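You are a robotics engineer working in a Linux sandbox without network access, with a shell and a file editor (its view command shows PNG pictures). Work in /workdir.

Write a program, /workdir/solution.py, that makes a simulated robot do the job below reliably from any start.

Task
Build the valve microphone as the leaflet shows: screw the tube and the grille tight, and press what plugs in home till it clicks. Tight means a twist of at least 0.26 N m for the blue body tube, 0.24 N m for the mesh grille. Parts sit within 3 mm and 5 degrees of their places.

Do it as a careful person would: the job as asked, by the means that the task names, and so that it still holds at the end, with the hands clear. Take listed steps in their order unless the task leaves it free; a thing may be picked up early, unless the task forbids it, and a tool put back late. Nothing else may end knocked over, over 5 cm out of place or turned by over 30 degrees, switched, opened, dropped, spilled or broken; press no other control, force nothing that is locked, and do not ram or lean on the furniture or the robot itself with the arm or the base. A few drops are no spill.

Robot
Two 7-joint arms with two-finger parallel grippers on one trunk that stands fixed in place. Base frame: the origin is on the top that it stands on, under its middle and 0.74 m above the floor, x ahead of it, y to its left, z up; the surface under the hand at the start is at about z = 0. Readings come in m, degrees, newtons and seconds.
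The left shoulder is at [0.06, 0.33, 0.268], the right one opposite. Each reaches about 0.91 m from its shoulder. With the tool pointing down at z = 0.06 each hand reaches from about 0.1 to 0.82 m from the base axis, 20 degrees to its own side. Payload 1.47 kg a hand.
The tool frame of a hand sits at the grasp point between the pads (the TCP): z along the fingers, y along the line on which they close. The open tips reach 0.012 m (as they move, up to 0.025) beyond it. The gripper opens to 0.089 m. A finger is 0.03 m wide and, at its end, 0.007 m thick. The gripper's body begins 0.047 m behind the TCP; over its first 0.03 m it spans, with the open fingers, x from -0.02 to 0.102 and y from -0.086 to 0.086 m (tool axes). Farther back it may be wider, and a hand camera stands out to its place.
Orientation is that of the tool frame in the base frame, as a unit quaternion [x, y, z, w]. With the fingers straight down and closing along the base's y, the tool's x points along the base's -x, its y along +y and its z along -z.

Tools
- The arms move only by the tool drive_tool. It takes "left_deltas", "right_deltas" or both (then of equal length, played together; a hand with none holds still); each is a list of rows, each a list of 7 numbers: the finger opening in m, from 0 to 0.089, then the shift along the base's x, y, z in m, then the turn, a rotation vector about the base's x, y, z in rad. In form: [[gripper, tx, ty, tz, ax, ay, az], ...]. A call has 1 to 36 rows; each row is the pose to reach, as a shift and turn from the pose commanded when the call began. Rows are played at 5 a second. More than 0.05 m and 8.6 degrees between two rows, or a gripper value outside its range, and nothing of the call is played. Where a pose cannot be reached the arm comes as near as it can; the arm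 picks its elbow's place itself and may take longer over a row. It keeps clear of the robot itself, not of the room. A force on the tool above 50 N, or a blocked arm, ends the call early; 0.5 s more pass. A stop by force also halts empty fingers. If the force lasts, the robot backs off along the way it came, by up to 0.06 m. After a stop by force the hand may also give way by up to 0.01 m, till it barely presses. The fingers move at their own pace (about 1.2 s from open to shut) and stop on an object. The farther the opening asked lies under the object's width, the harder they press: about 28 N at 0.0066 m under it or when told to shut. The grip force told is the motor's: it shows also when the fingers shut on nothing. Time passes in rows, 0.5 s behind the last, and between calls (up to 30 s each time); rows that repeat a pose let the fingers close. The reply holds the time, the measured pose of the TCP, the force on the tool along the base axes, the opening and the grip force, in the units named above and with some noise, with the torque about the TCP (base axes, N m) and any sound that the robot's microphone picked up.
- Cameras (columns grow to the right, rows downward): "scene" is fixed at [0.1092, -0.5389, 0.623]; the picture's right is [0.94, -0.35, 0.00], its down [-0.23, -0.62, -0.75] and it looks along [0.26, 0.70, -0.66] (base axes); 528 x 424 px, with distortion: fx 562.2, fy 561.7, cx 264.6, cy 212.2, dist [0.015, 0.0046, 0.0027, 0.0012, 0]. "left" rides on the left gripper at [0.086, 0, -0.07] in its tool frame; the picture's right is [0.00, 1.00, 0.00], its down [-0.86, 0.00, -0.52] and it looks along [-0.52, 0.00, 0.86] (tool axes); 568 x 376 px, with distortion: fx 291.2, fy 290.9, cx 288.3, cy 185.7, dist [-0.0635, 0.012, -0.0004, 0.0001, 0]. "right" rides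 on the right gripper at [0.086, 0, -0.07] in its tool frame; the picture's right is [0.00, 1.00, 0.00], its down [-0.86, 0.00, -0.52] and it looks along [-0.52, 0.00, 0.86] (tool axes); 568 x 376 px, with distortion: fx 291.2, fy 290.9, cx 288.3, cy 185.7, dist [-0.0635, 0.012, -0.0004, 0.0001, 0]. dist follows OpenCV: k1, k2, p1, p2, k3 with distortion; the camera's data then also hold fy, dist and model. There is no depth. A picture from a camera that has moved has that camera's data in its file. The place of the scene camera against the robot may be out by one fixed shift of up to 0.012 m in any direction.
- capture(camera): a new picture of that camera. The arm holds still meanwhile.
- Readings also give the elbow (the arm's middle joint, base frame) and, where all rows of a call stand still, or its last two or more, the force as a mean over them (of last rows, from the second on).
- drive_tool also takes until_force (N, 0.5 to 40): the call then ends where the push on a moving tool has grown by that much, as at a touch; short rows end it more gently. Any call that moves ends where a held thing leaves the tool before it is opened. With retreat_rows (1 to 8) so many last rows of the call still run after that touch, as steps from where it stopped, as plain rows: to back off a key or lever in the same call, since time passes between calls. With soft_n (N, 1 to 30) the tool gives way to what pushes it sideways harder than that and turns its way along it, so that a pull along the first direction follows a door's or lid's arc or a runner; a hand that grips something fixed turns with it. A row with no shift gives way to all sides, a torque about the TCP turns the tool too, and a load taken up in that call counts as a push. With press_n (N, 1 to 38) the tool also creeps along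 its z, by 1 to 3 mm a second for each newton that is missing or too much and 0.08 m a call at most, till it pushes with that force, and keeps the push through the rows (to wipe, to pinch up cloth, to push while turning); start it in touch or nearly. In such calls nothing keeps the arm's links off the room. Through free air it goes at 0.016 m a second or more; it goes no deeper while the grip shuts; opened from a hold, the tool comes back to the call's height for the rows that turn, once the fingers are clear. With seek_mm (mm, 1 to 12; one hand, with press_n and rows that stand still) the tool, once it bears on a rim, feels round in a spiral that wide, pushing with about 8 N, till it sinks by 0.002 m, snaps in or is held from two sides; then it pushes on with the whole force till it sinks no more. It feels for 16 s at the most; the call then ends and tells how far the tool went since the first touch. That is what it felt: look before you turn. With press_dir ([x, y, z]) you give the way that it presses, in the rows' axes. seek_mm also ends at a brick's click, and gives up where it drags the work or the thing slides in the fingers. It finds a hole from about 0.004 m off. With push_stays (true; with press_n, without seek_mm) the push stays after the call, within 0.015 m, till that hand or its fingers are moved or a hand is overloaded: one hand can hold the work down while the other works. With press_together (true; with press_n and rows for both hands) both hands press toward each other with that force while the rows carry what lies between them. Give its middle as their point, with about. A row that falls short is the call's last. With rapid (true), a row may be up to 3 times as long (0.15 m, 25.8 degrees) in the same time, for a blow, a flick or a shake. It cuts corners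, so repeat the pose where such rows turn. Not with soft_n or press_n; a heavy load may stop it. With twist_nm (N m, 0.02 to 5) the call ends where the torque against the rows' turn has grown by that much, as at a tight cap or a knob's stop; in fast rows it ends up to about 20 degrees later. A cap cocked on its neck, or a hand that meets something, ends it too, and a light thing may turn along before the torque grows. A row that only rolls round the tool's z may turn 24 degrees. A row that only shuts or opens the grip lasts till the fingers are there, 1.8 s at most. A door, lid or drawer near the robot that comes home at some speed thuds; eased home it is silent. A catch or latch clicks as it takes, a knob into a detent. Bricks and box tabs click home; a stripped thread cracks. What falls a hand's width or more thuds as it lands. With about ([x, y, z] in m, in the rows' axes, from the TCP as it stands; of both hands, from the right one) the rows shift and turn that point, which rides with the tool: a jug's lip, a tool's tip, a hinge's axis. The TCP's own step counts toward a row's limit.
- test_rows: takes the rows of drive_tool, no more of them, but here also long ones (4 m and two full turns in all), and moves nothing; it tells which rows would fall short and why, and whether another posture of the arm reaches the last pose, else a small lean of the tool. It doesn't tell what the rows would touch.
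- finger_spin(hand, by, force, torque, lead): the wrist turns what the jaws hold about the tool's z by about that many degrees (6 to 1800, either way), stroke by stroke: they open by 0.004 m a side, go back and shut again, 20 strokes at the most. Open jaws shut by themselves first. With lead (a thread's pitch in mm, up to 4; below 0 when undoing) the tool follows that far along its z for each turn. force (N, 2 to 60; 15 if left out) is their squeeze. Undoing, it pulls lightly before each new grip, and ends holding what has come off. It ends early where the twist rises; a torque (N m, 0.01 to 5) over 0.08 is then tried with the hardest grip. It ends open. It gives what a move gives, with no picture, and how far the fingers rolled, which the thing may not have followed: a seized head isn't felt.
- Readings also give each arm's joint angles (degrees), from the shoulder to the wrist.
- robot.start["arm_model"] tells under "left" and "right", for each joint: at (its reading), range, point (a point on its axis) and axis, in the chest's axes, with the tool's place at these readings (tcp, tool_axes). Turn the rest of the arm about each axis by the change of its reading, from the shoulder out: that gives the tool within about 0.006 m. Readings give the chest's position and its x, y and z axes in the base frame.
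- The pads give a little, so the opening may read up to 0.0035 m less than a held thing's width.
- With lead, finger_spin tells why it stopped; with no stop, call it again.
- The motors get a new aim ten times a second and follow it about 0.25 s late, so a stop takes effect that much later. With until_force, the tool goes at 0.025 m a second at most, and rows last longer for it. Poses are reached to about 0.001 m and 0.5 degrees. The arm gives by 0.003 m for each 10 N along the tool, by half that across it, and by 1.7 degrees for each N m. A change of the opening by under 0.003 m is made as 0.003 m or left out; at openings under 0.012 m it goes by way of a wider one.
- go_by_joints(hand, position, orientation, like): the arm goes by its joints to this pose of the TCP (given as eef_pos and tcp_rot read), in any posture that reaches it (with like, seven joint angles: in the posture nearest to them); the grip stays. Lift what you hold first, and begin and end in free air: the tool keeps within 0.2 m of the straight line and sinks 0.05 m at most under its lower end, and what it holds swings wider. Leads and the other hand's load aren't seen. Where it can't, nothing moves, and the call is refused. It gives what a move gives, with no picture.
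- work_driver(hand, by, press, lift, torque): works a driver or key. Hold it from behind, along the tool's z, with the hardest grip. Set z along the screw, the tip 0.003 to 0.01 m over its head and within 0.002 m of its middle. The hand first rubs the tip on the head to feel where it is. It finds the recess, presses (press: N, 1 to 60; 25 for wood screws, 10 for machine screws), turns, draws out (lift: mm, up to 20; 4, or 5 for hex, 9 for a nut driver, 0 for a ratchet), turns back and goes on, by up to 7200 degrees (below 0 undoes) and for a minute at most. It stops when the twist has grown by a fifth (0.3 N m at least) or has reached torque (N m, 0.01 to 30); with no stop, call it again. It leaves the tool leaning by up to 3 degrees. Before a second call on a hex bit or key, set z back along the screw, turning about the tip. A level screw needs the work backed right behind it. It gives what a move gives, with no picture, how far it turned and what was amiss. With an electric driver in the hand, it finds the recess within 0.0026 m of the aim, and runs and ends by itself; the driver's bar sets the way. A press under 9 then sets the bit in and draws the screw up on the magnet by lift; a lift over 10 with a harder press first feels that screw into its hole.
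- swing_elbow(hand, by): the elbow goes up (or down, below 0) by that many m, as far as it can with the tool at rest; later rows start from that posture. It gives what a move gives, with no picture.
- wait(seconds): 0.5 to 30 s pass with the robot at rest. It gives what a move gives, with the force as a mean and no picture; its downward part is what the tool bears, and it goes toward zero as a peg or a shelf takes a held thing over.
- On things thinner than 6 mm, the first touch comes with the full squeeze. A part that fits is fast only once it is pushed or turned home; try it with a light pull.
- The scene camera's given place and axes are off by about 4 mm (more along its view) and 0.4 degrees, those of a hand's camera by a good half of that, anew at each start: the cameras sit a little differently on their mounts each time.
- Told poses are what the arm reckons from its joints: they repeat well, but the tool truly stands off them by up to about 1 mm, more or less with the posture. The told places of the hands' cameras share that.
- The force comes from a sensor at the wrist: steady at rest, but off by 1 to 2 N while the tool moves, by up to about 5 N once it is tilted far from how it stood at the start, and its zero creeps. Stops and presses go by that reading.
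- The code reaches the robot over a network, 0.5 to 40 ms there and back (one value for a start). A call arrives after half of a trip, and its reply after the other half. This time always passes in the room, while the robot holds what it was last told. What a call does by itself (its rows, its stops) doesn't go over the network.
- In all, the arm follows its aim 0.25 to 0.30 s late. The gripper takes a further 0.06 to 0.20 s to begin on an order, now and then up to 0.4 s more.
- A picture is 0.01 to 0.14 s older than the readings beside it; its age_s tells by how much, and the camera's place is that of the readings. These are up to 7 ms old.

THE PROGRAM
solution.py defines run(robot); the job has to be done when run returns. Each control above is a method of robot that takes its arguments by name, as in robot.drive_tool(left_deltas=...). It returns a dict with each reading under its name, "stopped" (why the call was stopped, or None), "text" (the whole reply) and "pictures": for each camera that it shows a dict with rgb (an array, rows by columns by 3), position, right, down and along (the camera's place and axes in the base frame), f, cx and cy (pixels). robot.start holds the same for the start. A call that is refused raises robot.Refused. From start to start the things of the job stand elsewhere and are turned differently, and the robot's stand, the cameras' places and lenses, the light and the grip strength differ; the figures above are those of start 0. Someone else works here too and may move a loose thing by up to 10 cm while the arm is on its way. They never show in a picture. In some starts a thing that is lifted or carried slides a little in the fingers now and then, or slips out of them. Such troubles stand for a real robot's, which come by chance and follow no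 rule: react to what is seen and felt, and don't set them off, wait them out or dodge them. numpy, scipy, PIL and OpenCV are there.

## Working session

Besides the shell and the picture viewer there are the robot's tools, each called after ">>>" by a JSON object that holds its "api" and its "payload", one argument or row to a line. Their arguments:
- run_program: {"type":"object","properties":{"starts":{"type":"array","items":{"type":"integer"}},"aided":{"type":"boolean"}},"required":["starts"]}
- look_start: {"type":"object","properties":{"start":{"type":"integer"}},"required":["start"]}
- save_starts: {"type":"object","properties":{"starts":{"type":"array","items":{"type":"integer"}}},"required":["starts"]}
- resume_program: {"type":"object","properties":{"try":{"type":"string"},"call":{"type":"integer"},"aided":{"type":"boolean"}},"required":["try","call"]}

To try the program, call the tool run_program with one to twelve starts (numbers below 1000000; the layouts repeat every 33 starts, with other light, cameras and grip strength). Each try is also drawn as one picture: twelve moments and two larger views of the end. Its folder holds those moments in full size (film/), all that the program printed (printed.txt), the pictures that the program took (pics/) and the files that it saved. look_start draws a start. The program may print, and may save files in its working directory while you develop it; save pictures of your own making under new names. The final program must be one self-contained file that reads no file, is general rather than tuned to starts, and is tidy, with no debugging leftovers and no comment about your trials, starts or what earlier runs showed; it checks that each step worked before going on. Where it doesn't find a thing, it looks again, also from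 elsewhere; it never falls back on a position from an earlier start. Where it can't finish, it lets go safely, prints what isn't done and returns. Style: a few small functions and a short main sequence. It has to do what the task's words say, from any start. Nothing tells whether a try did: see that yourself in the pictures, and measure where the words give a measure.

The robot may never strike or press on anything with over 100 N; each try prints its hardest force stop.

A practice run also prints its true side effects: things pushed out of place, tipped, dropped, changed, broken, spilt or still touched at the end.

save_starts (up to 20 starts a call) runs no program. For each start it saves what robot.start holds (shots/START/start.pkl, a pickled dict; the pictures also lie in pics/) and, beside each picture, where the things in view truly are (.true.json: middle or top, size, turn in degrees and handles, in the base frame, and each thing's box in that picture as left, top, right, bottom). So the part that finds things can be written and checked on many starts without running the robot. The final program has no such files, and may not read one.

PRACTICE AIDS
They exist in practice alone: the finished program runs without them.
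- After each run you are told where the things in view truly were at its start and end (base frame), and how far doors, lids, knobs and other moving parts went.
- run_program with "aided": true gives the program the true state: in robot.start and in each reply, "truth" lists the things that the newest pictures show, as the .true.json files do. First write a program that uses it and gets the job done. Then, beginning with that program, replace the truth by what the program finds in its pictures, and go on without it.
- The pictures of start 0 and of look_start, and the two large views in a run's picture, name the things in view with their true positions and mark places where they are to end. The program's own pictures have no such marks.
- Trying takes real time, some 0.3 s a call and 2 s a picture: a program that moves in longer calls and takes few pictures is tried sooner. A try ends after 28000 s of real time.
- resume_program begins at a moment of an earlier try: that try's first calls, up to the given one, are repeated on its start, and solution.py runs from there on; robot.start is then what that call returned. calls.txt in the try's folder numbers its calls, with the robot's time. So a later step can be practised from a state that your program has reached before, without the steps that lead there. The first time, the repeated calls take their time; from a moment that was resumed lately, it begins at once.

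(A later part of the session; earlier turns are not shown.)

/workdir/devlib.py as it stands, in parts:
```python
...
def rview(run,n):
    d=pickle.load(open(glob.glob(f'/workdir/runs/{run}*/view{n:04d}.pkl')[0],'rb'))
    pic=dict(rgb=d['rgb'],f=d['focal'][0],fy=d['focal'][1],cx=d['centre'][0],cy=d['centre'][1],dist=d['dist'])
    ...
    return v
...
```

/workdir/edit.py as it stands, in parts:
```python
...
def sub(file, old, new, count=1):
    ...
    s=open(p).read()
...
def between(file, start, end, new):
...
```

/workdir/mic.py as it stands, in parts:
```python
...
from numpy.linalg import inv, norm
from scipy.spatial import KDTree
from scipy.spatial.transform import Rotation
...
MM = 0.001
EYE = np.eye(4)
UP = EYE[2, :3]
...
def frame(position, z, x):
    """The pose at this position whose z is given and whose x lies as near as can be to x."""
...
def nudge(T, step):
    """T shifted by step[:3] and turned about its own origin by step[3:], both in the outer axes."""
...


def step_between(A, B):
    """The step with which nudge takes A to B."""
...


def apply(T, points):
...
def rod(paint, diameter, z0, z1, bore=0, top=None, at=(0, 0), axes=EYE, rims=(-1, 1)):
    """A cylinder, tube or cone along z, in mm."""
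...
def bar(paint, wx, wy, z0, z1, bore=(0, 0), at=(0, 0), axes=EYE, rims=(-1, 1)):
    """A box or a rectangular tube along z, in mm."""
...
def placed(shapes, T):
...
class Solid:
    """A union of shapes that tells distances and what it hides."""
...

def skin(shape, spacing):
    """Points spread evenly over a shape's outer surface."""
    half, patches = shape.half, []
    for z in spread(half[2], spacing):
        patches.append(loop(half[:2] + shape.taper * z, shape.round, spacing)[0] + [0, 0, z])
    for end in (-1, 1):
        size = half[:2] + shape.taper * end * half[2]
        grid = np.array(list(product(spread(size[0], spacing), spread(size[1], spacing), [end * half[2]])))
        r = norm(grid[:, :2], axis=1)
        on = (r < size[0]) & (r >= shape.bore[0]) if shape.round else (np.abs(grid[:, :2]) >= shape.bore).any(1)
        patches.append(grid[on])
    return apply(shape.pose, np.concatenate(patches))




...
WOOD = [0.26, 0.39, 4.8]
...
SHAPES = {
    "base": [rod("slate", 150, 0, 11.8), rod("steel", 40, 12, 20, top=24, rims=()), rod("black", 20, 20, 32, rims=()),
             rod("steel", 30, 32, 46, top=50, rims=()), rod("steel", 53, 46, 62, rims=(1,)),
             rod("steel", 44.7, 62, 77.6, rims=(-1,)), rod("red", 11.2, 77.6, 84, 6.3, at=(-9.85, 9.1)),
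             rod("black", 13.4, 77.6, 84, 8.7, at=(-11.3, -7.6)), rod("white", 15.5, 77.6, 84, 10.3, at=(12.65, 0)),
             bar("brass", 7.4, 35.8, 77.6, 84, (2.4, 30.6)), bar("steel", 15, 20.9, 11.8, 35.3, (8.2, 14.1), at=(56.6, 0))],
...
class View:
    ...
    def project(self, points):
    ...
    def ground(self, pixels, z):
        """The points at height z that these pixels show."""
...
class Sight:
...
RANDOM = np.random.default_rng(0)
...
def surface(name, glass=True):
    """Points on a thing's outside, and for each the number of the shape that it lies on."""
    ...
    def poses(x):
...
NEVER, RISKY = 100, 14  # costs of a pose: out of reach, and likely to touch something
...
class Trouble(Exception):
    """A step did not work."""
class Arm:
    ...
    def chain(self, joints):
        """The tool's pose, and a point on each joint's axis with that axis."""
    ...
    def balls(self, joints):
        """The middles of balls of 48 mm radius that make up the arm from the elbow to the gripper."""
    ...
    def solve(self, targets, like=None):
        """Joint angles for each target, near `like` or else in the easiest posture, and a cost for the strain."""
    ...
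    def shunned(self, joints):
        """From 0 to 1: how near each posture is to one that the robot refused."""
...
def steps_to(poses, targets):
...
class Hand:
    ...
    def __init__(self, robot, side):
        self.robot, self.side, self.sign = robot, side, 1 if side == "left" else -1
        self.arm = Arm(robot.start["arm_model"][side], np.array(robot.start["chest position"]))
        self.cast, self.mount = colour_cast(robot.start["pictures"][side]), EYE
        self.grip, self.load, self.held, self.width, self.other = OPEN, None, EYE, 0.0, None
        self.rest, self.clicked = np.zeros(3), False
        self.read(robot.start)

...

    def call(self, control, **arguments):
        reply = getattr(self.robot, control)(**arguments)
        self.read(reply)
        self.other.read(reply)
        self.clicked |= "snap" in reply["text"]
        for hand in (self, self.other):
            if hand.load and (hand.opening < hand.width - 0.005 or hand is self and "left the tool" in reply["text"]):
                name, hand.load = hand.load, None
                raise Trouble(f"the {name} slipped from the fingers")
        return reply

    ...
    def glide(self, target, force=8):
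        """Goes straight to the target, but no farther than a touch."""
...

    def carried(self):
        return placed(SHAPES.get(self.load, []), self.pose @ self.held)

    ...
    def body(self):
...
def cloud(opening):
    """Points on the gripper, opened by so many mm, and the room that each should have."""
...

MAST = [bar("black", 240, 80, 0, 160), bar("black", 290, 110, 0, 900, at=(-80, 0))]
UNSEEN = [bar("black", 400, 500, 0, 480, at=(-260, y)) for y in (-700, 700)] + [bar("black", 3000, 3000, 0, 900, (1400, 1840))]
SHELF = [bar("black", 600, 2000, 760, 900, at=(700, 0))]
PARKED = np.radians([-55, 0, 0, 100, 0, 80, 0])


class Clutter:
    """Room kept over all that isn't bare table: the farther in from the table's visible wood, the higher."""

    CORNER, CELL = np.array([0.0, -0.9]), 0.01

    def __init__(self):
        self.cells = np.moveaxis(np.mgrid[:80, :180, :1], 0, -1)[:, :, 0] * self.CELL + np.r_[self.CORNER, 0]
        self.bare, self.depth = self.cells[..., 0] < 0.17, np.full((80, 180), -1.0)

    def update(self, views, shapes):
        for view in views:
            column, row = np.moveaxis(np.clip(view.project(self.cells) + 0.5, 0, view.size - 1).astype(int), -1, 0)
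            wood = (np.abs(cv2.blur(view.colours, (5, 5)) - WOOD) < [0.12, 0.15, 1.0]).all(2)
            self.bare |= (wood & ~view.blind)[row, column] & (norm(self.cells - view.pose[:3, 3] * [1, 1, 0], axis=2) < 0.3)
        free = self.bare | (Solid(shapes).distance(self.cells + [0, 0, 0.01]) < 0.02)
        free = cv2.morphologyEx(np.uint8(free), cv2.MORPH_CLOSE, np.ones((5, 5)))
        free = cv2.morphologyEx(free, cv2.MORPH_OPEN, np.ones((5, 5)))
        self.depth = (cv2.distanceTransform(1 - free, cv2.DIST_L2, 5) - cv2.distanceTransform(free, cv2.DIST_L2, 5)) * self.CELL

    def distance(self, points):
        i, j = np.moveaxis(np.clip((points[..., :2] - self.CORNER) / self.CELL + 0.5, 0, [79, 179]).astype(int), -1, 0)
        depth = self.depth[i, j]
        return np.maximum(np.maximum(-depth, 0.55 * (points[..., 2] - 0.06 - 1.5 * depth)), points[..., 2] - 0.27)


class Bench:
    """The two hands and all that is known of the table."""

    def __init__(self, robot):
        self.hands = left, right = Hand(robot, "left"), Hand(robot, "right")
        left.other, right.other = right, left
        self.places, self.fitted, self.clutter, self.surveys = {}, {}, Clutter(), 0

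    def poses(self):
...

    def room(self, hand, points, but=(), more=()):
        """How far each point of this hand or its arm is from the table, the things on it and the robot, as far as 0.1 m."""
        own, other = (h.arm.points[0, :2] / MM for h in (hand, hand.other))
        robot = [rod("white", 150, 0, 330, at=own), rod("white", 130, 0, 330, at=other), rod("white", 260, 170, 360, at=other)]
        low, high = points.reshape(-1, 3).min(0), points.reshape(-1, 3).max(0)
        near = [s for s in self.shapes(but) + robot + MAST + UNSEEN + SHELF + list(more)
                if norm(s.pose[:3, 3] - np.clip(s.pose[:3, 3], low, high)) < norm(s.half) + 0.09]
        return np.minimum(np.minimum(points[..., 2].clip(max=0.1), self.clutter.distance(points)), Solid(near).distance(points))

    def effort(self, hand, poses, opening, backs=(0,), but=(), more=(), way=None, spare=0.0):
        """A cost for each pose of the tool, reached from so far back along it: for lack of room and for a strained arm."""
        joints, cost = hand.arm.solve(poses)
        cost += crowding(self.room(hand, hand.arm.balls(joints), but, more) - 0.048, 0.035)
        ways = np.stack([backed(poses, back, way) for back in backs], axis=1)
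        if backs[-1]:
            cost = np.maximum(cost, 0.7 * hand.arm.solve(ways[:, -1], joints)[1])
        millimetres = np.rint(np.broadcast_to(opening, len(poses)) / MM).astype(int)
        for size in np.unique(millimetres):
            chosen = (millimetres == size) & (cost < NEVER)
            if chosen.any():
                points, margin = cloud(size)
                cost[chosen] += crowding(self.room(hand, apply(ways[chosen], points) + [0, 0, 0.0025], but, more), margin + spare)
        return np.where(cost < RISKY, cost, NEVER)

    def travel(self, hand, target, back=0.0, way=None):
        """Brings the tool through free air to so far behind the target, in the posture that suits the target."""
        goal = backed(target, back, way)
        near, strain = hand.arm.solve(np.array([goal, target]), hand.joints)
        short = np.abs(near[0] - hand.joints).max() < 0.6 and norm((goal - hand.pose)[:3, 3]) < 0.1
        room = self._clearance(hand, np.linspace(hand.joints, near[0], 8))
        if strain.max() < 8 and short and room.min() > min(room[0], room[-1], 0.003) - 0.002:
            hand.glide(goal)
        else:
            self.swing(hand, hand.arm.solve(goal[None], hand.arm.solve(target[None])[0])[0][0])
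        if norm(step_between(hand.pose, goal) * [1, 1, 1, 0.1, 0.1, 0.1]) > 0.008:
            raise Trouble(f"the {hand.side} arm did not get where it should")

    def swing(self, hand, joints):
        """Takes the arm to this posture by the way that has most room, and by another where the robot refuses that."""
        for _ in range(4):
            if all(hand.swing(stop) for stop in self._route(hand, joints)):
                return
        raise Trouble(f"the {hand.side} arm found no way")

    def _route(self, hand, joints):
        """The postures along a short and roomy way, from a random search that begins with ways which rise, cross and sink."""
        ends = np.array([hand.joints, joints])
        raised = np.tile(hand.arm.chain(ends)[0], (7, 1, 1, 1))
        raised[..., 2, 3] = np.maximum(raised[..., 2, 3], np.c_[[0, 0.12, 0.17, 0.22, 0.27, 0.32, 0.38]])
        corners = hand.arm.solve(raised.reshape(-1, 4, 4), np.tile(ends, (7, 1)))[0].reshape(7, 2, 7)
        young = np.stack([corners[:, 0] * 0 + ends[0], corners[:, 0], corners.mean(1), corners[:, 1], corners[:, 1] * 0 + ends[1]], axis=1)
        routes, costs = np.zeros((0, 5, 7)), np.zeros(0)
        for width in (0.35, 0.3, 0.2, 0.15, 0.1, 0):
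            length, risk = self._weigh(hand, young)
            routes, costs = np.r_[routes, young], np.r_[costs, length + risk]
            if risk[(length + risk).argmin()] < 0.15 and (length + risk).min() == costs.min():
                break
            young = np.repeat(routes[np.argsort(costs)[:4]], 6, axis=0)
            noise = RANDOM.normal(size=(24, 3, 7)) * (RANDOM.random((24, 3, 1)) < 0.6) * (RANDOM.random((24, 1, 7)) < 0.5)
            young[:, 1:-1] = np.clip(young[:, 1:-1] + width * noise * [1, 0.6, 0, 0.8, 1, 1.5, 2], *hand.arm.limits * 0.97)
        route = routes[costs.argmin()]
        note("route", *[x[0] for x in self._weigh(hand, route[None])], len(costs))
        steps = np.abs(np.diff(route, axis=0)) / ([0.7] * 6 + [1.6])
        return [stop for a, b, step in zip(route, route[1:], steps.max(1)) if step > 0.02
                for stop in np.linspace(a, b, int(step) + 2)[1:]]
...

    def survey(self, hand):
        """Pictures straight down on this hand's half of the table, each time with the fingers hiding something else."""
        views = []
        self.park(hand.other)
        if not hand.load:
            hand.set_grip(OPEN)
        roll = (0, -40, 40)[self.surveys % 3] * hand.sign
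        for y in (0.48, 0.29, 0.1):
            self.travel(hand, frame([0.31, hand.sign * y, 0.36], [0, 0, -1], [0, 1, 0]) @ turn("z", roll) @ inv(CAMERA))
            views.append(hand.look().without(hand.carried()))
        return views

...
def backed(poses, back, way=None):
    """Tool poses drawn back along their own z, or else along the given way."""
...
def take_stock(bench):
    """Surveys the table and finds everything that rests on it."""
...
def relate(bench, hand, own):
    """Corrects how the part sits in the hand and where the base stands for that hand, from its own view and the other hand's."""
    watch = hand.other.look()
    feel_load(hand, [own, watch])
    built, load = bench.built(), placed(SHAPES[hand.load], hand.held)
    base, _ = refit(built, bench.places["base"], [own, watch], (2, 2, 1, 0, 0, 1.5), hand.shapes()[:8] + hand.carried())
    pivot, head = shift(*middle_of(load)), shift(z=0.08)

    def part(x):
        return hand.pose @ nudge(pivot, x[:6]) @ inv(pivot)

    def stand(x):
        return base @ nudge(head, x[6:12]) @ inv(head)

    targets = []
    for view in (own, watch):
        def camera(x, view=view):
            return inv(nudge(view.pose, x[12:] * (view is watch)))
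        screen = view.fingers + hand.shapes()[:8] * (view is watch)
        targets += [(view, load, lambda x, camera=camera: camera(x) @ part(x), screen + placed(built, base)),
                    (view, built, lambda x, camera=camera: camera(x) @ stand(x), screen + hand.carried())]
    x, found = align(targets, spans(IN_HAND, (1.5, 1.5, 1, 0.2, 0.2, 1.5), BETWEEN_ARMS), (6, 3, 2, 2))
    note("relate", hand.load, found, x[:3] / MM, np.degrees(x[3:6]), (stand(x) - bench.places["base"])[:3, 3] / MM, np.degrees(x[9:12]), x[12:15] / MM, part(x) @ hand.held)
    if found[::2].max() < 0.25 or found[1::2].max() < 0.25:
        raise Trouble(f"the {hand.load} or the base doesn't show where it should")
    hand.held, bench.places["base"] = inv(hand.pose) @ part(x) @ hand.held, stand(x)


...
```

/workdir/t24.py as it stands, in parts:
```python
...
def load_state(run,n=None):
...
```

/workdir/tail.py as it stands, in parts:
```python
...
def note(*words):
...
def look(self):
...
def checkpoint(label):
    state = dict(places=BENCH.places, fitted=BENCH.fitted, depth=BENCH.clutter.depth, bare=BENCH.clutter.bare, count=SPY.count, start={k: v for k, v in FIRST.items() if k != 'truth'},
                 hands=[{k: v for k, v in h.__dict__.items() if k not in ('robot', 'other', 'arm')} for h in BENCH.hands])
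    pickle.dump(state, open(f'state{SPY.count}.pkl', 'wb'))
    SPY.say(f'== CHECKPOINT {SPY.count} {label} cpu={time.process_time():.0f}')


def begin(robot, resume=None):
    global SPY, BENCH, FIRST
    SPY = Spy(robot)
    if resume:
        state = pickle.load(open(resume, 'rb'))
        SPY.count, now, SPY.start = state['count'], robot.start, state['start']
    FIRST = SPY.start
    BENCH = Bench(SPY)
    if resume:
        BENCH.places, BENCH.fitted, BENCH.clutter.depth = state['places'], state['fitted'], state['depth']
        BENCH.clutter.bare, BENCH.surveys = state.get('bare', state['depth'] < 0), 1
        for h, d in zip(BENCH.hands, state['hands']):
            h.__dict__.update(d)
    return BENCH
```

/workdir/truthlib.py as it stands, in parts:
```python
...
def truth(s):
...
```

```bash
cd /workdir && grep -n "50\.\|stopped\|force" runs/029_start4/log.txt | grep -i "go_by" | cut -c1-330 | grep -iv "until_force" | grep -i "stop\|above" | head; cat t24.py t25.py t26.py t29.py edit.py mk.sh lg.sh tr.py
```

```text
204:  #141 t=248.0 go_by_joints hand=right -> p=[272.5 184.3 109.5] F=[-0.9 -4.6  6.1] M=[-0.05  0.06  0.04] w=23.2 g=0.0 q=[66. 30.  1. 94.  0. 64. -3.] dq=4 stopped (right hand): the force on the tool passed its limit at 69 N (the readings are from after the stop); the commanded pose is now the measured one
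1160:  #822 t=1379.5 go_by_joints hand=right -> p=[ 560.5 -264.4  308.2] F=[0.1 0.  0. ] M=[-0.01  0.02  0.  ] w=63.3 g=0.0 q=[12.  8. -2. 94. -6. 81.  5.] dq=32 stopped (right hand): the force on the tool passed its limit at 50 N (the readings are from after the stop); the commanded pose is now the measured one
from devlib import *
import sys
def load_state(run,n=None):
    fs=sorted(glob.glob(f'runs/{run}*/state*.pkl'),key=lambda f:int(re.search(r'state(\d+)',f).group(1)))
    f=[f for f in fs if n is None or int(re.search(r'state(\d+)',f).group(1))<=n][-1]
    st=pickle.load(open(f,'rb'))
    class R: start=st['start']
    b=Bench(R); b.places,b.fitted,b.clutter.depth=st['places'],st['fitted'],st['depth']
    for h,d in zip(b.hands,st['hands']): h.__dict__.update(d)
    return b
if __name__=='__main__':
    b=load_state('018_start5',130); h=b.hands[1]
    q=np.radians([3,23,-4,166,-102,-69,-87])
    B=h.arm.balls(q[None])[0]; tool,P,A=h.arm.chain(q[None])
    print((P[0]*1000).round(0)); print(A[0])
    for p in B:
        d={n:Solid(placed(SHAPES[n],T)).distance(p[None])[0] for n,T in b.poses().items()}
        n=min(d,key=d.get); print((p*1000).round(0),n,round(d[n]*1000))
from t24 import *
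import mic
def why(b,h,pose,opening,but,backs=(0,0.015,0.04,0.08),way=None):
    j,c=h.arm.solve(pose[None]); pts,m=cloud(round(opening/MM)); out=[f'strain {c[0]:.1f}']
    things={n:Solid(placed(SHAPES[n],T)).distance for n,T in b.poses().items() if n not in but}
    things.update(table=lambda p:p[...,2],clutter=b.clutter.distance,mast=Solid(MAST).distance)
    P=np.concatenate([apply(backed(pose,k,way),pts) for k in backs])+[0,0,0.0025]; M=np.tile(m,len(backs)); B=h.arm.balls(j)[0]
    for n,f in things.items():
        d=f(P); k=crowding(d[None],M)[0]; a=crowding(f(B)[None]-0.048,0.035)[0]
        if k>0.3: out.append(f'{n} {k:.1f} at {(pts[(d/M).argmin()%len(pts)]*1000).round()}')
        if a>0.3: out.append(f'{n}/arm {a:.1f}')
    return '; '.join(out)
def best_grasps(b,name,n=6):
    mic.RISKY=1e9
    T=b.places[name]; gs=top_grasps(name); P=T@np.array([g.pose for g in gs]); O=np.array([g.width+2*g.gap for g in gs]); ok=np.flatnonzero(P[:,2,2]<-0.4)
    for h in b.hands:
        c=b.effort(h,P[ok],O[ok],(0,0.015,0.04,0.08),[name]); seen=set()
        for k in ok[np.argsort(c)]:
            if gs[k].kind not in seen and len(seen)<n: seen.add(gs[k].kind); print(h.side,gs[k].kind,round(gs[k].cost,1),why(b,h,P[k],O[k],[name]))
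if __name__=='__main__':
    b=load_state('021')
    for n in ('transformer','capacitor','valve'): del b.places[n]
    print(b.places['circuit board']); best_grasps(b,'circuit board',4)
    v=rview('021',sorted(int(f[-8:-4]) for f in glob.glob('runs/021*/view*.pkl'))[4])
    im=v.raw[...,::-1].copy()
    cells=np.moveaxis(np.mgrid[:80,:180,:1],0,-1)[:,:,0]*0.01+[0,-0.9,0]
    for p in v.project(cells[b.clutter.depth>0]): cv2.circle(im,(int(p[0]),int(p[1])),1,(0,0,255),-1)
    cv2.imwrite('v/a.png',cv2.resize(im,None,fx=1.5,fy=1.5))
from t25 import *
def best(b,name,n=3):
    T=b.places[name]
    if name in SIDE_GRIPS and way_of(T)==1: T=frame(T[:3,3],T[:3,2],UP)
    way=way_of(T)*(name in SIDE_GRIPS)
    gs=(top_grasps,side_grasps,foot_grasps)[way](name)
    P=T@np.array([g.pose for g in gs]); O=np.array([g.width+2*g.gap for g in gs]); ok=np.flatnonzero(P[:,2,2]<-0.4)
    mic.RISKY=1e9
    print(name,(centre_of(name,T)*1000).round(),T[:3,2].round(2),len(ok))
    for h in b.hands:
        c=b.effort(h,P[ok],O[ok],(0,0.015,0.04,0.08),[name]); seen=set()
        for k in np.argsort(c)[:n]:
            g=gs[ok[k]]; print(' ',h.side,g.kind,round(g.cost,1),'eff',round(c[k],1),P[ok[k]][:3,2].round(2),why(b,h,P[ok[k]],O[ok[k]],[name]))
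    mic.RISKY=14
def centre_of(name,T):
    p=surface(name)[0]; return apply(T,((p.min(0)+p.max(0))/2)[None])[0]
if __name__=='__main__':
    for run,name in (('025_start1','valve'),('025_start7','circuit board'),('025_start8','capacitor'),('025_start9','capacitor')):
        b=load_state(run); best(b,name,2)
from t26 import *
def clut(b,scale=4):
    d=b.clutter.depth; im=np.full(d.shape+(3,),255,np.uint8); im[d>0]=(120,120,255)
    im=cv2.resize(im,None,fx=scale,fy=scale,interpolation=cv2.INTER_NEAREST)
    for n,T in b.poses().items():
        for p in apply(T,surface(n)[0][::7]):
            i,j=((p[:2]-Clutter.CORNER)/0.01+0.5)*scale
            if n.endswith('board') and n!='circuit board': im[int(i),int(j)]=(170,220,220)
            else: im[int(i),int(j)]=(0,90,0)
    return im[::-1,::-1]
if __name__=='__main__':
    ims=[clut(load_state(r,n)) for r,n in (('025_start7',None),('025_start7',200),('025_start5',None),('025_start9',None))]
    cv2.imwrite('v/a.png',np.vstack([np.hstack(ims[:2]),np.hstack(ims[2:])]))
import glob
def sub(file, old, new, count=1):
    p=glob.glob(f'/workdir/src/{file}*.py')[0] if file[0].isdigit() else f'/workdir/{file}'
    s=open(p).read()
    assert s.count(old)>=1, f'not found in {p}: {old[:60]}'
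    assert count!=1 or s.count(old)==1, f'ambiguous in {p}: {old[:60]}'
    open(p,'w').write(s.replace(old,new))
def between(file, start, end, new):
    p=glob.glob(f'/workdir/src/{file}*.py')[0] if file[0].isdigit() else f'/workdir/{file}'
    s=open(p).read(); assert s.count(start)==1, f'{start} x{s.count(start)}'; i=s.index(start); j=s.index(end,i+1) if end else len(s)
    open(p,'w').write(s[:i]+new+s[j:])
#!/bin/bash
# usage: mk.sh experiment.py  -> solution.py = mic.py + tail.py + experiment
cd /workdir && python build.py && cat mic.py tail.py $1 > solution.py && python -c "import solution"
#!/bin/bash
# lg.sh RUN [width] [from-regex] [max lines] [skip-regex]
python /workdir/lg.py "$@"
"""tr.py RUN [lines before] [regex] [max count] [width]: context before each trouble"""
import sys,re,glob
a=sys.argv[1:]+[None]*5
n=int(a[1] or 8); pat=a[2] or 'TROUBLE'; mx=int(a[3] or 9); w=int(a[4] or 170)
def tidy(l):
    l=re.sub(r' M=\[[^]]*\]| t=[\d.]+|drive_tool |_deltas|np\.float64|hand=|: the commanded.*|; the commanded.*|\(the readings[^)]*\)','',l); l=re.sub(r'(\d)\.(?=[\s\]])',r'\1',l); l=re.sub(r'\[\s+','[',l)
    return re.sub(r'\s+',' ',l)[:w]
for f in sorted(glob.glob(f'runs/{a[0]}*/log.txt')):
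    L=[l for l in open(f).read().split('\n') if not re.search(r' capture | wait seconds=0.5|^fitting|MOVED (yel|cas|sta|grey)',l)]
    last=-1; c=0
    for i,l in enumerate(L):
        if re.search(pat,l) and c<mx:
            c+=1; print('-----',f.split('/')[1])
            for k in L[max(i-n,last+1):i+1]: print(tidy(k))
            last=i
```

```bash
cd /workdir && export OMP_NUM_THREADS=1 OPENBLAS_NUM_THREADS=1; ls runs/030_start4 | head -20; cat devlib.py | head -50; cat e6.py; sed -n 1150,1162p runs/029_start4/log.txt | cut -c1-250
```

```text
calls.txt
film
film.png
log.txt
pics
printed.txt
room.png
solution.py
view0007.pkl
view0016.pkl
view0025.pkl
view0032.pkl
import pickle,cv2,numpy as np,time,glob
from mic import *
from mont import mont
np.set_printoptions(precision=2,suppress=True,linewidth=200)
def toolpose(w,h):
    T=shift(*w[h+'_eef_pos']); T[:3,:3]=Rotation.from_quat(w[h+'_tcp_rot']).as_matrix(); return T
def campose(p):
    T=shift(*p['position']); T[:3,:3]=Rotation.from_matrix(np.c_[p['right'],p['down'],p['along']]).as_matrix(); return T
def mkview(e,white=(1,1,1),mode='cam',mount=EYE):
    n,h,az,el,r=e; p=r['pictures'][h]; C=campose(p)
    if mode=='tool': C=toolpose(r['w'],h)@CAMERA
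    w=r['w'][h+'_opening'] if 'w' in r else 0.0887
    v=View(p,C@mount,placed(fingers(w),C@inv(CAMERA)),white); v.raw=p['rgb']; v.hand=h; v.name=n; v.truth={t['name']:t for t in r.get('truth',[])}; v.tool=C@inv(CAMERA); v.opening=w
    return v
def overlay(v,shapes,T,out=380,half=None,centre=None,others=(),screen=None,gamma=0.8):
    s=Sight(v,shapes,inv(v.pose)@T,(v.fingers if screen is None else screen)+list(others),2)
    if len(s.at)<2: return np.zeros((out,out,3),np.uint8)
    u=(s.at.min(0)+s.at.max(0))/2 if centre is None else v.project(np.array([centre]))[0]
    half=half or (np.ptp(s.at,axis=0).max()*0.6+3); k=out/(2*half)
    M=np.array([[-k,0,out/2+k*u[0]],[0,-k,out/2+k*u[1]]])
    im=cv2.warpAffine(v.raw[...,::-1].copy(),M,(out,out),flags=cv2.INTER_CUBIC); im=(255*(im/255.)**gamma).astype(np.uint8)
    for p in s.at@M[:,:2].T+M[:,2]: cv2.circle(im,(int(p[0]*16),int(p[1]*16)),14,(0,255,0),-1,cv2.LINE_AA,4)
    return im
TN={'transformer':'copper transformer','capacitor':'red capacitor','valve':'glass valve','circuit board':'circuit board','rubber ring':'rubber ring','tube':'blue body tube','brass ring':'brass ring','capsule':'gold capsule','grille':'mesh grille','post':'metal post','pop screen':'pop screen','base':'microphone base'}
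MOUNTS=pickle.load(open('/workdir/mounts.pkl','rb'))
def views(run,idx=None):
    s=int(run.split('start')[1]); L=pickle.load(open(f'/workdir/runs/{run}/log.pkl','rb'))
    return [mkview(L[i],white=cast(s,L[i][1]),mount=nudge(EYE,MOUNTS[s,L[i][1]])) for i in (range(len(L)) if idx is None else idx)]
def extent(shapes):
    pts=np.concatenate([skin(s,0.001) for s in shapes]); return (pts.min(0)+pts.max(0))/2
def from_truth(name,t,shapes=None):
    shapes=shapes or SHAPES[name]; c=inv(shift(*extent(shapes))); out=[]
    for k in range(4):
        if t['tilt']<30 or t['tilt']>150: out.append(shift(*t['centre'])@turn('z',t['yaw']+90*k)@turn('y',t['tilt'])@c)
        else: out.append(shift(*t['centre'])@turn('z',t['yaw']+90*k)@turn('y',t['tilt'])@c)
    return out
def best_from_truth(name,V,shapes=None,doubt=(1,1,1,2,2,3)):
    t=[v.truth[TN[name]] for v in V if TN[name] in v.truth][0]; shapes=shapes or SHAPES[name]
    res=[fit(shapes,T,V,doubt,reaches=(6,3,2)) for T in from_truth(name,t,shapes)]
    return max(res,key=lambda r:r[1].mean())

import functools
@functools.lru_cache(None)
def cast(s,h): return colour_cast(pickle.load(open(f'/workdir/shots/{s}/start.pkl','rb'))['pictures'][h])

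BASE=SHAPES['base']; TN.update({'beige board':'beige parts board','purple board':'purple parts board'})

def rview(run,n):
    d=pickle.load(open(glob.glob(f'/workdir/runs/{run}*/view{n:04d}.pkl')[0],'rb'))
    pic=dict(rgb=d['rgb'],f=d['focal'][0],fy=d['focal'][1],cx=d['centre'][0],cy=d['centre'][1],dist=d['dist'])


def run(robot):
    bench = begin(robot)
    left, right = bench.hands
    bench.swing(left, PARKED)
    ims = []
    for at, z in (([0.25, -0.1, 0.40], [1, -0.5, -0.3]), ([0.25, -0.45, 0.40], [1, -0.2, -0.3]), ([0.3, -0.2, 0.40], [0, -1, -0.4]), ([0.25, 0.05, 0.42], [0.6, 1, -0.3])):
        cam = frame(at, z, np.cross(z, UP))
        for roll in (180, 0):
            pose = cam @ turn('z', roll) @ inv(CAMERA)
            j, c = right.arm.solve(pose[None])
            if c[0] < 10 and right.arm.balls(j)[0, :, 2].min() > 0.17:
                break
        else:
            continue
        bench.swing(right, j[0])
        v = right.look()
        ims.append(np.uint8(np.rot90(v.rgb.clip(0, 255), 2 * (roll == 180))))
    ims += [ims[0] * 0] * 4
    cv2.imwrite('room.png', np.vstack([np.hstack(ims[:2]), np.hstack(ims[2:4])])[..., ::-1])
  #817 t=1372.2 wait seconds=0.5 -> p=[265.1 182.  190.7] F=[ 0.3   0.18 -0.26] M=[-0.03  0.04  0.  ] w=63.3 g=0.0 
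  #818 capture left
DONE brass ring c=[264.6 182.8 151.9] tilt=0.1 TRUE [264. 182. 152.] tilt=0 yaw=-13.0
== CHECKPOINT 818 capsule cpu=224
fitting ('left', 0.0) ('right', 0.0)
choices capsule ('left', np.float64(3.56), 2.33, (32, -60)) ('right', np.float64(14.35), 12.07, (32, 45))
route 1.36 1.30 127
  #819 t=1374.9 go_by_joints hand=right -> p=[218.4  93.1 216.2] F=[0.  0.6 0.1] M=[-0.08 -0.01  0.01] w=63.3 g=0.1 q=[ 65.   8.   4. 107.   1.  79.  27.] dq=1 
  #820 t=1376.3 go_by_joints hand=right -> p=[421.6  -9.1 259.2] F=[0.1 0.4 0.1] M=[-0.07  0.01  0.  ] w=63.3 g=0.0 q=[39.  9.  4. 99. -3. 81. 16.] dq=1 
  #821 t=1378.4 go_by_joints hand=right -> p=[ 555.3 -206.1  304.7] F=[-0.1  0.4 -0.2] M=[-0.05 -0.02  0.  ] w=63.3 g=0.0 q=[16. 10.  1. 92. -6. 83.  4.] dq=1 
  #822 t=1379.5 go_by_joints hand=right -> p=[ 560.5 -264.4  308.2] F=[0.1 0.  0. ] M=[-0.01  0.02  0.  ] w=63.3 g=0.0 q=[12.  8. -2. 94. -6. 81.  5.] dq=32 stopped (right hand): the force on the tool passed its limit at 50 N (the readings are from a
TROUBLE the right arm was stopped on its way
route 0.77 0.00 7
```

```bash
cd /workdir && export OMP_NUM_THREADS=1 OPENBLAS_NUM_THREADS=1; cat > t34.py <<'E'
from devlib import *
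v=rview('030',7)
# room.png view 1 is rotated by 180? try both
for name,px in (('desk corner',(312,307)),('desk back edge',(110,362))):
    for p in (np.array(px),v.size-1-np.array(px)):
        print(name,v.ground([p],0)[0]*1000)
def onx(v,px,x):
    g=v.ground([px],v.pose[2,3]-1)[0]
    xy=(np.array(px,float)-v.centre)/v.focal
    xy=cv2.undistortPoints(xy.reshape(-1,1,2),np.eye(3),np.array(v.dist))[:,0]
    ray=(np.c_[xy,[1]]@v.pose[:3,:3].T)[0]
    return v.pose[:3,3]+ray*(x-v.pose[0,3])/ray[0]
print(v.pose)
for x in (0.64,0.67,0.7):
  for p in (np.array((240,157)),v.size-1-np.array((240,157))): print(x,onx(v,p,x)*1000)
from t24 import load_state
b=load_state('029_start4',818); h=b.hands[1]
q=np.radians([12,8,-2,94,-6,81,5]); T=h.arm.chain(q[None])[0][0]
P=apply(T,cloud(63)[0]); print(P[P[:,0].argmax()]*1000, P[P[:,2].argmin()]*1000)
E
python t34.py
```

```text
desk corner [ 8233.3  -3380.08  1574.13]
desk corner [ 686.93 -395.79   -0.  ]
desk back edge [ 6028.11 -8756.11  3190.6 ]
desk back edge [713.81 -14.37  -0.  ]
[[ 0.45  0.23  0.86  0.25]
 [ 0.89 -0.12 -0.43 -0.1 ]
 [ 0.    0.97 -0.26  0.4 ]
 [ 0.    0.    0.    1.  ]]
0.64 [ 640.   -389.15  218.19]
0.64 [ 640.   -233.7   337.22]
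0.67 [ 670.   -411.46  204.19]
0.67 [ 670.   -244.04  332.38]
0.7 [ 700.   -433.76  190.19]
0.7 [ 700.   -254.38  327.54]
[ 670.76 -256.25  383.52] [ 571.54 -229.77  281.68]
```

```bash
cd /workdir && export OMP_NUM_THREADS=1 OPENBLAS_NUM_THREADS=1; cat truthlib.py; python - <<'E'
from truthlib import *
import numpy as np, collections
D=collections.defaultdict(dict)
for s in range(33):
    t=truth(s)
    t=t.values() if isinstance(t,dict) else t
    for x in t: D[x['name']][s]=x
for n,d in D.items():
    c=np.array([x.get('centre',x.get('top')) for x in d.values()])*1000
    print(n,len(d),c.min(0).round(),c.max(0).round(), 'L4', (np.array(d[4]['centre'])*1000).round() if 4 in d else None)
E
```

```text
import json,pickle
def truth(s):
    d={}
    for c in ['scene','left','right']:
        for t in json.load(open(f'/workdir/shots/{s}/pics/000_{c}.true.json'))['things']: d[t['name']]=t
    return d
microphone base 33 [ 201. -158.   42.] [365. 225.  42.] L4 [265. 183.  42.]
rubber ring 33 [213.  -8.   9.] [426. 534.  13.] L4 [377. 498.  10.]
brass ring 33 [ 200. -333.    4.] [422. 115.  13.] L4 [242.  24.  13.]
copper transformer 32 [160. -10.   7.] [457. 541.  16.] L4 [171. 357.  16.]
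red capacitor 32 [184.  20.   5.] [435. 549.  15.] L4 [210. 470.  14.]
glass valve 30 [200. 195.   8.] [281. 599.  37.] L4 [207. 576.   8.]
circuit board 33 [230.  28.   4.] [428. 532.  18.] L4 [359. 364.  13.]
blue body tube 33 [ 203. -333.   25.] [501. 175.  57.] L4 [332.  22.  35.]
gold capsule 32 [ 201. -569.    6.] [347. -60.  30.] L4 None
mesh grille 31 [ 200. -565.   26.] [358. -61.  42.] L4 [ 234. -230.   27.]
metal post 33 [ 320. -397.   72.] [395. -47.  72.] L4 [320. -47.  72.]
pop screen 33 [ 320. -480.   62.] [ 399. -130.   62.] L4 [ 320. -130.   62.]
purple parts board 33 [ 260. -405.   17.] [335. -55.  17.] L4 [260. -55.  17.]
microphone leaflet 33 [ 495. -128.  133.] [627. 234. 133.] L4 [556. 163. 133.]
beige parts board 31 [260.  85.  11.] [327. 435.  11.] L4 [260. 435.  11.]
teal t-shirt 13 [564. 332.  48.] [614. 683.  48.] L4 [564. 683.  48.]
cassette case 20 [ 610. -610.    9.] [ 665. -150.   26.] L4 [ 613. -154.   26.]
yellow sock 2 [353. 840.  21.] [353. 840.  21.] L4 None
```

```bash
cd /workdir && export OMP_NUM_THREADS=1 OPENBLAS_NUM_THREADS=1; python - <<'E'
from truthlib import *
import numpy as np, collections
for s in range(33):
    t=truth(s)
    f=lambda n: str((np.array(t[n]['centre'])[:2]*1000).round().astype(int)) if n in t else '-'
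    print(s,'shirt',f('teal t-shirt'),'cass',f('cassette case'),'leaflet',f('microphone leaflet'),round(t['microphone leaflet']['yaw']),'purple',f('purple parts board'),'beige',f('beige parts board'),'base',f('microphone base'))
E
```

```text
0 shirt [614 683] cass - leaflet [606 234] -87 purple [310 -55] beige [321 433] base [232 176]
1 shirt - cass [ 663 -304] leaflet [598  -3] -91 purple [ 310 -205] beige [310 285] base [364  62]
2 shirt - cass [ 663 -154] leaflet [597 231] -89 purple [314 -59] beige [310 435] base [270 225]
3 shirt - cass - leaflet [596  16] -88 purple [ 310 -305] beige [310 185] base [224 -49]
4 shirt [564 683] cass [ 613 -154] leaflet [556 163] -91 purple [260 -55] beige [260 435] base [265 183]
5 shirt - cass [ 613 -354] leaflet [495 -20] -86 purple [ 260 -255] beige [260 235] base [263   0]
6 shirt - cass [ 663 -404] leaflet [594 -48] -95 purple [ 310 -305] beige [310 185] base [295 -50]
7 shirt [614 432] cass - leaflet [556 -40] -94 purple [ 310 -305] beige [310 185] base [318 -38]
8 shirt - cass [ 663 -304] leaflet [606  62] -93 purple [ 331 -206] beige [316 293] base [330  60]
9 shirt - cass [ 665 -400] leaflet [573 -66] -86 purple [ 310 -305] beige [310 185] base [279 -60]
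10 shirt [614 682] cass - leaflet [596 209] -93 purple [310 -55] beige [327 435] base [279 203]
11 shirt - cass [ 663 -504] leaflet [610 -78] -84 purple [ 310 -405] beige [310  85] base [ 285 -130]
12 shirt [614 633] cass - leaflet [623 105] -89 purple [ 310 -105] beige [310 385] base [273 142]
13 shirt - cass [ 663 -404] leaflet [595 -24] -96 purple [ 314 -305] beige [310 185] base [206 -40]
14 shirt - cass [ 663 -404] leaflet [ 616 -111] -90 purple [ 310 -305] beige [310 185] base [250 -37]
15 shirt [614 432] cass - leaflet [620 -26] -89 purple [ 310 -305] beige [310 185] base [239 -35]
16 shirt [614 432] cass - leaflet [613 -50] -91 purple [ 310 -305] beige [317 190] base [365 -37]
17 shirt [614 432] cass - leaflet [596 -41] -90 purple [ 310 -305] beige [310 185] base [292 -52]
18 shirt - cass [ 663 -504] leaflet [ 613 -128] -90 purple [ 310 -405] beige [310  85] base [ 359 -158]
19 shirt [614 682] cass - leaflet [594 212] -79 purple [310 -55] beige [327 430] base [245 218]
20 shirt [564 682] cass [ 613 -154] leaflet [556 210] -86 purple [260 -55] beige [260 435] base [212 221]
21 shirt [614 332] cass - leaflet [594 -72] -87 purple [ 310 -405] beige [310  85] base [ 275 -139]
22 shirt - cass [ 663 -404] leaflet [ 626 -109] -93 purple [ 310 -305] beige [310 185] base [256 -55]
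23 shirt - cass [ 610 -610] leaflet [ 541 -106] -79 purple [ 260 -355] beige - base [ 204 -111]
24 shirt - cass - leaflet [614 -28] -90 purple [ 310 -305] beige [310 185] base [251 -39]
25 shirt - cass [ 663 -404] leaflet [ 576 -100] -96 purple [ 310 -305] beige [310 185] base [269 -65]
26 shirt - cass [ 663 -304] leaflet [593 100] -90 purple [ 335 -204] beige [310 285] base [342  49]
27 shirt - cass [ 663 -404] leaflet [607 -97] -87 purple [ 310 -305] beige [317 184] base [231 -38]
28 shirt [614 432] cass - leaflet [606 -32] -90 purple [ 310 -305] beige [310 185] base [238 -58]
29 shirt - cass [ 615 -450] leaflet [573 -30] -89 purple [ 260 -355] beige - base [201 -73]
30 shirt [614 682] cass - leaflet [627 188] -92 purple [310 -55] beige [310 435] base [218 199]
31 shirt - cass [ 613 -354] leaflet [536 -63] -93 purple [ 260 -255] beige [267 234] base [204   2]
32 shirt - cass [ 615 -150] leaflet [527 208] -95 purple [260 -55] beige [260 435] base [208 212]
```

```bash
cd /workdir && cp -r src src_ctx5 && python - <<'E'
from edit import *
sub('00','from scipy.spatial import KDTree','from scipy.ndimage import distance_transform_edt\nfrom scipy.spatial import KDTree')
sub('10','''def skin(shape, spacing):''','''def sparse(points, radius):
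    """So few of the points that each of the others is within this radius of one."""
    kept, gaps = [], np.full(len(points), np.inf)
    while gaps.max() > radius:
        kept.append(points[gaps.argmax()])
        gaps = np.minimum(gaps, norm(points - kept[-1], axis=1))
    return np.array(kept)


def skin(shape, spacing):''')
between('60','MAST = ','class Bench:','''MAST = [bar("black", 240, 80, 0, 160), bar("black", 290, 110, 0, 900, at=(-80, 0))]
BEHIND = [bar("black", 400, 500, 0, 480, at=(-260, y)) for y in (-700, 700)]
WALLS = [bar("black", 3000, 3000, 0, 900, (1310, 1840)), bar("black", 600, 2000, 760, 900, at=(700, 0))]
PARKED = np.radians([-55, 0, 0, 100, 0, 80, 0])
LEVERS = np.array([0.6, 0.6, 0.4, 0.45, 0.25, 0.25, 0.1])  # about how far each joint moves the hand, in m for each radian


class Clutter:
    """Room kept over all that isn't bare table: as high as a basket at its edge, and as high as the leaflet toward the back."""

    CORNER, CELL, COUNTS = np.array([0.0, -0.9, 0.0]), 0.01, np.array([80, 180, 40])

    def __init__(self):
        self.cells = np.moveaxis(np.indices(self.COUNTS), 0, -1)[:, :, 0] * self.CELL + self.CORNER
        self.bare = self.cells[..., 0] < 0.17
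        self.update([], MAST)

    def update(self, views, shapes):
        for view in views:
            column, row = np.moveaxis(np.clip(view.project(self.cells) + 0.5, 0, view.size - 1).astype(int), -1, 0)
            tone = cv2.blur(view.colours, (5, 5)) - WOOD
            wood = (np.abs(tone) < [0.12, 0.15, 1.0]).all(2) & (tone[..., 1] > -0.11 - 0.15 * tone[..., 2])
            self.bare |= (wood & ~view.blind)[row, column] & (norm(self.cells - view.pose[:3, 3] * [1, 1, 0], axis=2) < 0.3)
        free = self.bare | (Solid(shapes).distance(self.cells + 0.01 * UP) < 0.02)
        free = cv2.morphologyEx(np.uint8(free), cv2.MORPH_CLOSE, np.ones((5, 5)))
        self.free = cv2.morphologyEx(free, cv2.MORPH_OPEN, np.ones((5, 5))) > 0
        depth = distance_transform_edt(~self.free, (self.CELL, 3 * self.CELL))
        height = np.minimum(0.07 + 1.5 * depth, np.interp(self.cells[..., 0], (0.4, 0.49), (0.1, 0.28))) * ~self.free
        taken = np.arange(self.COUNTS[2]) * self.CELL < height[..., None]
        self.room = (distance_transform_edt(~taken) - distance_transform_edt(taken) + taken - 0.5) * self.CELL

    def distance(self, points):
        return self.room[tuple(np.clip((points - self.CORNER) / self.CELL + 0.5, 0, self.COUNTS - 1).astype(int).T)]


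''')
between('60','    def room(self, hand','    def effort(','''    def room(self, hand, points, but=(), more=()):
        """How far each point of this hand or its arm is from the table, the things on it and the robot, as far as 0.1 m."""
        own, other = (h.arm.points[0, :2] / MM for h in (hand, hand.other))
        groups = [[rod("white", 150, 0, 330, at=own)], [rod("white", 130, 0, 330, at=other), rod("white", 260, 170, 360, at=other)],
                  MAST, BEHIND[:1], BEHIND[1:], WALLS, more] + [placed(SHAPES[n], T) for n, T in self.poses().items() if n not in but]
        flat = points.reshape(-1, 3)
        room = np.minimum(flat[:, 2].clip(max=0.1), self.clutter.distance(flat))
        for shapes in filter(len, groups):
            middles = np.array([s.pose[:3, 3] for s in shapes])
            spans = np.array([np.abs(s.pose[:3, :3]) @ s.half for s in shapes]) + 0.1
            near = np.arange(len(flat))
            for axis, (low, high) in enumerate(zip((middles - spans).min(0), (middles + spans).max(0))):
                near = near[np.abs(flat[near, axis] - (low + high) / 2) < (high - low) / 2]
            room[near] = np.minimum(room[near], Solid(shapes).distance(flat[near]))
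        return room.reshape(points.shape[:-1])

''')
sub('60','''        return np.where(cost < RISKY, cost, NEVER)
''','''        unease = sum(5 * np.exp(-np.square(steps_to(T[None], poses) * [25, 25, 25, 2.5, 2.5, 2.5]).sum(1)) for T in hand.mishaps)
        return np.where(cost < RISKY, cost + unease, NEVER)
''')
between('60','    def travel(','    def survey(','''    def travel(self, hand, target, back=0.0, way=None):
        """Brings the tool through free air to so far behind the target, in the posture that suits the target."""
        hand.aim, goal = target, backed(target, back, way)
        near, strain = hand.arm.solve(np.array([goal, target]), hand.joints)
        step = step_between(hand.pose, goal)
        room = self._tool_room(hand, np.array([nudge(hand.pose, share * step) for share in np.linspace(0, 1, 12)]))
        if (strain.max() > 8 or np.abs(near[0] - hand.joints).max() > 0.6 or norm(step[:3]) > 0.1
                or room.min() < min(room[0], room[-1], 0.012) - 0.002):
            joints = hand.arm.solve(goal[None], hand.arm.solve(target[None])[0])[0][0]
            self.swing(hand, self._outside(hand, goal, joints)[1])
        if not hand.is_at(goal, 0.002):
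            hand.glide(goal)
        if not hand.is_at(goal, 0.008):
            raise Trouble(f"the {hand.side} arm did not get where it should")

    def _tool_room(self, hand, poses):
        """For each pose of the tool, the room that the gripper and its load have."""
        return self.room(hand, apply(poses, hand.outside()), more=hand.other.shapes()).min(1)

    def _outside(self, hand, pose, joints):
        """The nearest pose straight behind or above this one at which the tool has room all round, and its posture."""
        backs = np.linspace(0, 0.12, 13)
        lines = np.array([backed(pose, back, way) for way in (None, UP) for back in backs])
        postures, strain = hand.arm.solve(lines, joints)
        room = np.where(strain < NEVER, self._tool_room(hand, lines), -1).reshape(2, -1)
        passable = np.minimum.accumulate(room, axis=1) > min(room[0, 0], 0.012) - 0.002
        best = np.where(passable, np.minimum(room, 0.022) - 0.1 * backs, -1).argmax()
        return lines[best], postures[best]

    def swing(self, hand, joints):
        """Takes the arm to this posture by a way that has room, and by another where the robot refuses that."""
        out = self._outside(hand, hand.pose, hand.joints)[0]
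        if not hand.is_at(out, 0.002):
            hand.glide(out)
        for _ in range(4):
            if all(hand.swing(stop) for stop in self._route(hand, joints)):
                return
        raise Trouble(f"the robot refused the {hand.side} arm's way")

    def _route(self, hand, joints):
        """The postures along a short and roomy way, from a random search that begins with ways which rise, cross and sink."""
        ends = np.array([hand.joints, joints])
        raised = np.tile(hand.arm.chain(ends)[0], (7, 1, 1, 1))
        raised[..., 2, 3] = np.maximum(raised[..., 2, 3], np.c_[[0, 0.12, 0.17, 0.22, 0.27, 0.32, 0.38]])
        corners = hand.arm.solve(raised.reshape(-1, 4, 4), np.tile(ends, (7, 1)))[0].reshape(7, 2, 7)
        young = np.array([[ends[0], first, (first + last) / 2, last, ends[1]] for first, last in corners])
        routes, scores = np.zeros((0, 5, 7)), np.zeros((0, 3))
        for k, width in enumerate((0.35, 0.3, 0.2, 0.15, 0.1) * 4):
            routes, scores = np.r_[routes, young], np.r_[scores, self._weigh(hand, young)]
            order = np.argsort(scores.sum(1))
            _, risk, lack = scores[order[0]]
            if lack == 0 and (risk < 0.15 or k > 4):
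                note("route", scores[order[0]], len(routes))
                route = routes[order[0]]
                steps = np.abs(np.diff(route, axis=0)) / ([0.7] * 6 + [1.6])
                return [stop for a, b, step in zip(route, route[1:], steps.max(1)) if step > 0.01
                        for stop in np.linspace(a, b, int(step) + 2)[1:]]
            young = np.repeat(routes[order[:4]], 6, axis=0)
            noise = RANDOM.normal(size=(24, 3, 7)) * (RANDOM.random((24, 3, 1)) < 0.6) * (RANDOM.random((24, 1, 7)) < 0.5)
            young[:, 1:-1] = np.clip(young[:, 1:-1] + width * noise * [1, 0.6, 0.3, 0.8, 1, 1.5, 2], *hand.arm.limits * 0.97)
        note("no route", scores[order[0]], np.degrees(ends))
        raise Trouble(f"the {hand.side} arm finds no way")

    def _weigh(self, hand, routes):
        """For each route its length, a cost for passing close to things, and one for having too little room.

        Near its ends a point needs no more room than it has there."""
        marks = np.cumsum(norm(np.diff(routes, axis=1, prepend=routes[:, :1]) * LEVERS, axis=2) + 1e-9, axis=1)
        count = int(marks.max() / 0.025) + 8
        path = np.concatenate([np.transpose([np.interp(np.linspace(0, at[-1], count), at, joint) for joint in route.T])
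                               for at, route in zip(marks, routes)])
        own = sparse(hand.outside(), 0.015)
        points = np.concatenate([apply(hand.arm.chain(path)[0], own), hand.arm.balls(path)], axis=1).reshape(len(routes), count, -1, 3)
        room = self.room(hand, points, more=hand.other.body())
        room[..., len(own):] -= 0.036
        needed = np.minimum(*(room[:, [end]] + 0.2 * norm(points - points[:, [end]], axis=3) for end in (0, -1)))
        risk = np.square((np.minimum(needed, 0.05) - room).max(2).clip(0) / 0.012) + 100 * hand.arm.shunned(path).reshape(len(routes), -1)
        lack = (np.minimum(needed, 0.022) - 0.003 - room).max(2).clip(0)
        return np.c_[marks[:, -1], marks[:, -1] * risk.mean(1), 300 * lack.mean(1) + 100 * lack.max(1) + 2 * lack.any(1)]

    def park(self, hand):
        if not hand.is_at(hand.arm.chain(PARKED[None])[0][0], 0.03):
            self.swing(hand, PARKED)

''')
sub('50','''        self.rest, self.clicked = np.zeros(3), False
''','''        self.rest, self.clicked, self.aim, self.mishaps = np.zeros(3), False, EYE, []
''')
sub('50','''    def call(self, control''','''    def is_at(self, pose, within):
        return norm(step_between(self.pose, pose) * [1, 1, 1, 0.1, 0.1, 0.1]) < within

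    def call(self, control''')
sub('50','''    def carried(self):''','''    def outside(self):
        """Points on the gripper and its load, in the tool's frame."""
        points = cloud(round(self.opening / MM))[0]
        return np.r_[points, apply(self.held, surface(self.load)[0][::3])] if self.load else points

    def carried(self):''')
sub('90','''    hand.other.look()
    note("DONE", name, bench.poses()[name])
''','''    hand.other.look()
    note("DONE", name, bench.poses()[name])
    bench.park(hand.other)
''')
sub('tail.py',"depth=BENCH.clutter.depth, bare=BENCH.clutter.bare,","bare=BENCH.clutter.bare,")
sub('tail.py','''        BENCH.places, BENCH.fitted, BENCH.clutter.depth = state['places'], state['fitted'], state['depth']
        BENCH.clutter.bare, BENCH.surveys = state.get('bare', state['depth'] < 0), 1
''','''        BENCH.places, BENCH.fitted, BENCH.clutter.bare, BENCH.surveys = state['places'], state['fitted'], state['bare'], 1
        BENCH.clutter.update([], BENCH.shapes())
''')
sub('t24.py',"b.places,b.fitted,b.clutter.depth=st['places'],st['fitted'],st['depth']","b.places,b.fitted,b.clutter.bare=st['places'],st['fitted'],st['bare']; b.clutter.update([],b.shapes())")
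sub('t29.py',"d=b.clutter.depth;","d=1-2.0*b.clutter.free;")
E
cat > e9.py <<'E'


def run(robot):
    bench = begin(robot)
    take_stock(bench)
    checkpoint('stock')
E
export OMP_NUM_THREADS=1 OPENBLAS_NUM_THREADS=1; ./mk.sh e9.py; cat > t35.py <<'E'
from t26 import *
import time
mic.note=lambda *a: print('   ',*a)
for run,n in (('029_start4',818),('029_start7',None),('029_start8',None)):
    b=load_state(run,n)
    for h in b.hands:
        t=time.time()
        try:
            print(run,h.side,(h.pose[:3,3]*1000).round(), len(sparse(h.outside(),0.015)),len(h.outside()))
            o=b._outside(h,h.pose,h.joints)[0]; print('   out',(o-h.pose)[:3,3]*1000)
            r=b._route(h,PARKED); print('   stops',len(r))
        except Trouble as e: print('   ',e)
        print('    t',round(time.time()-t,2))
E
python t35.py
```

```text
029_start4 left [370. 200. 213.] 141 786
   out [0. 0. 0.]
    route [0.73 0.06 0.  ] 31
   stops 3
    t 0.24
029_start4 right [265. 182. 191.] 141 786
   out [-0.16 -0.04 20.  ]
    route [1.77 0.18 0.  ] 247
   stops 7
    t 2.84
029_start7 left [389.  66. 167.] 145 792
   out [0. 0. 0.]
    route [1.28 0.   0.  ] 55
   stops 5
    t 0.45
029_start7 right [321.  21. 246.] 155 1426
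   out [ 0.27 -0.82 80.  ]
    route [1.35 0.26 0.  ] 127
   stops 6
    t 1.78
029_start8 left [440. 122. 151.] 145 792
   out [0. 0. 0.]
    route [1.   0.12 0.  ] 127
   stops 5
    t 0.76
029_start8 right [385.  57. 246.] 155 1426
   out [ 0.  0. 80.]
    route [1.57 0.13 0.  ] 103
   stops 7
    t 0.84
```

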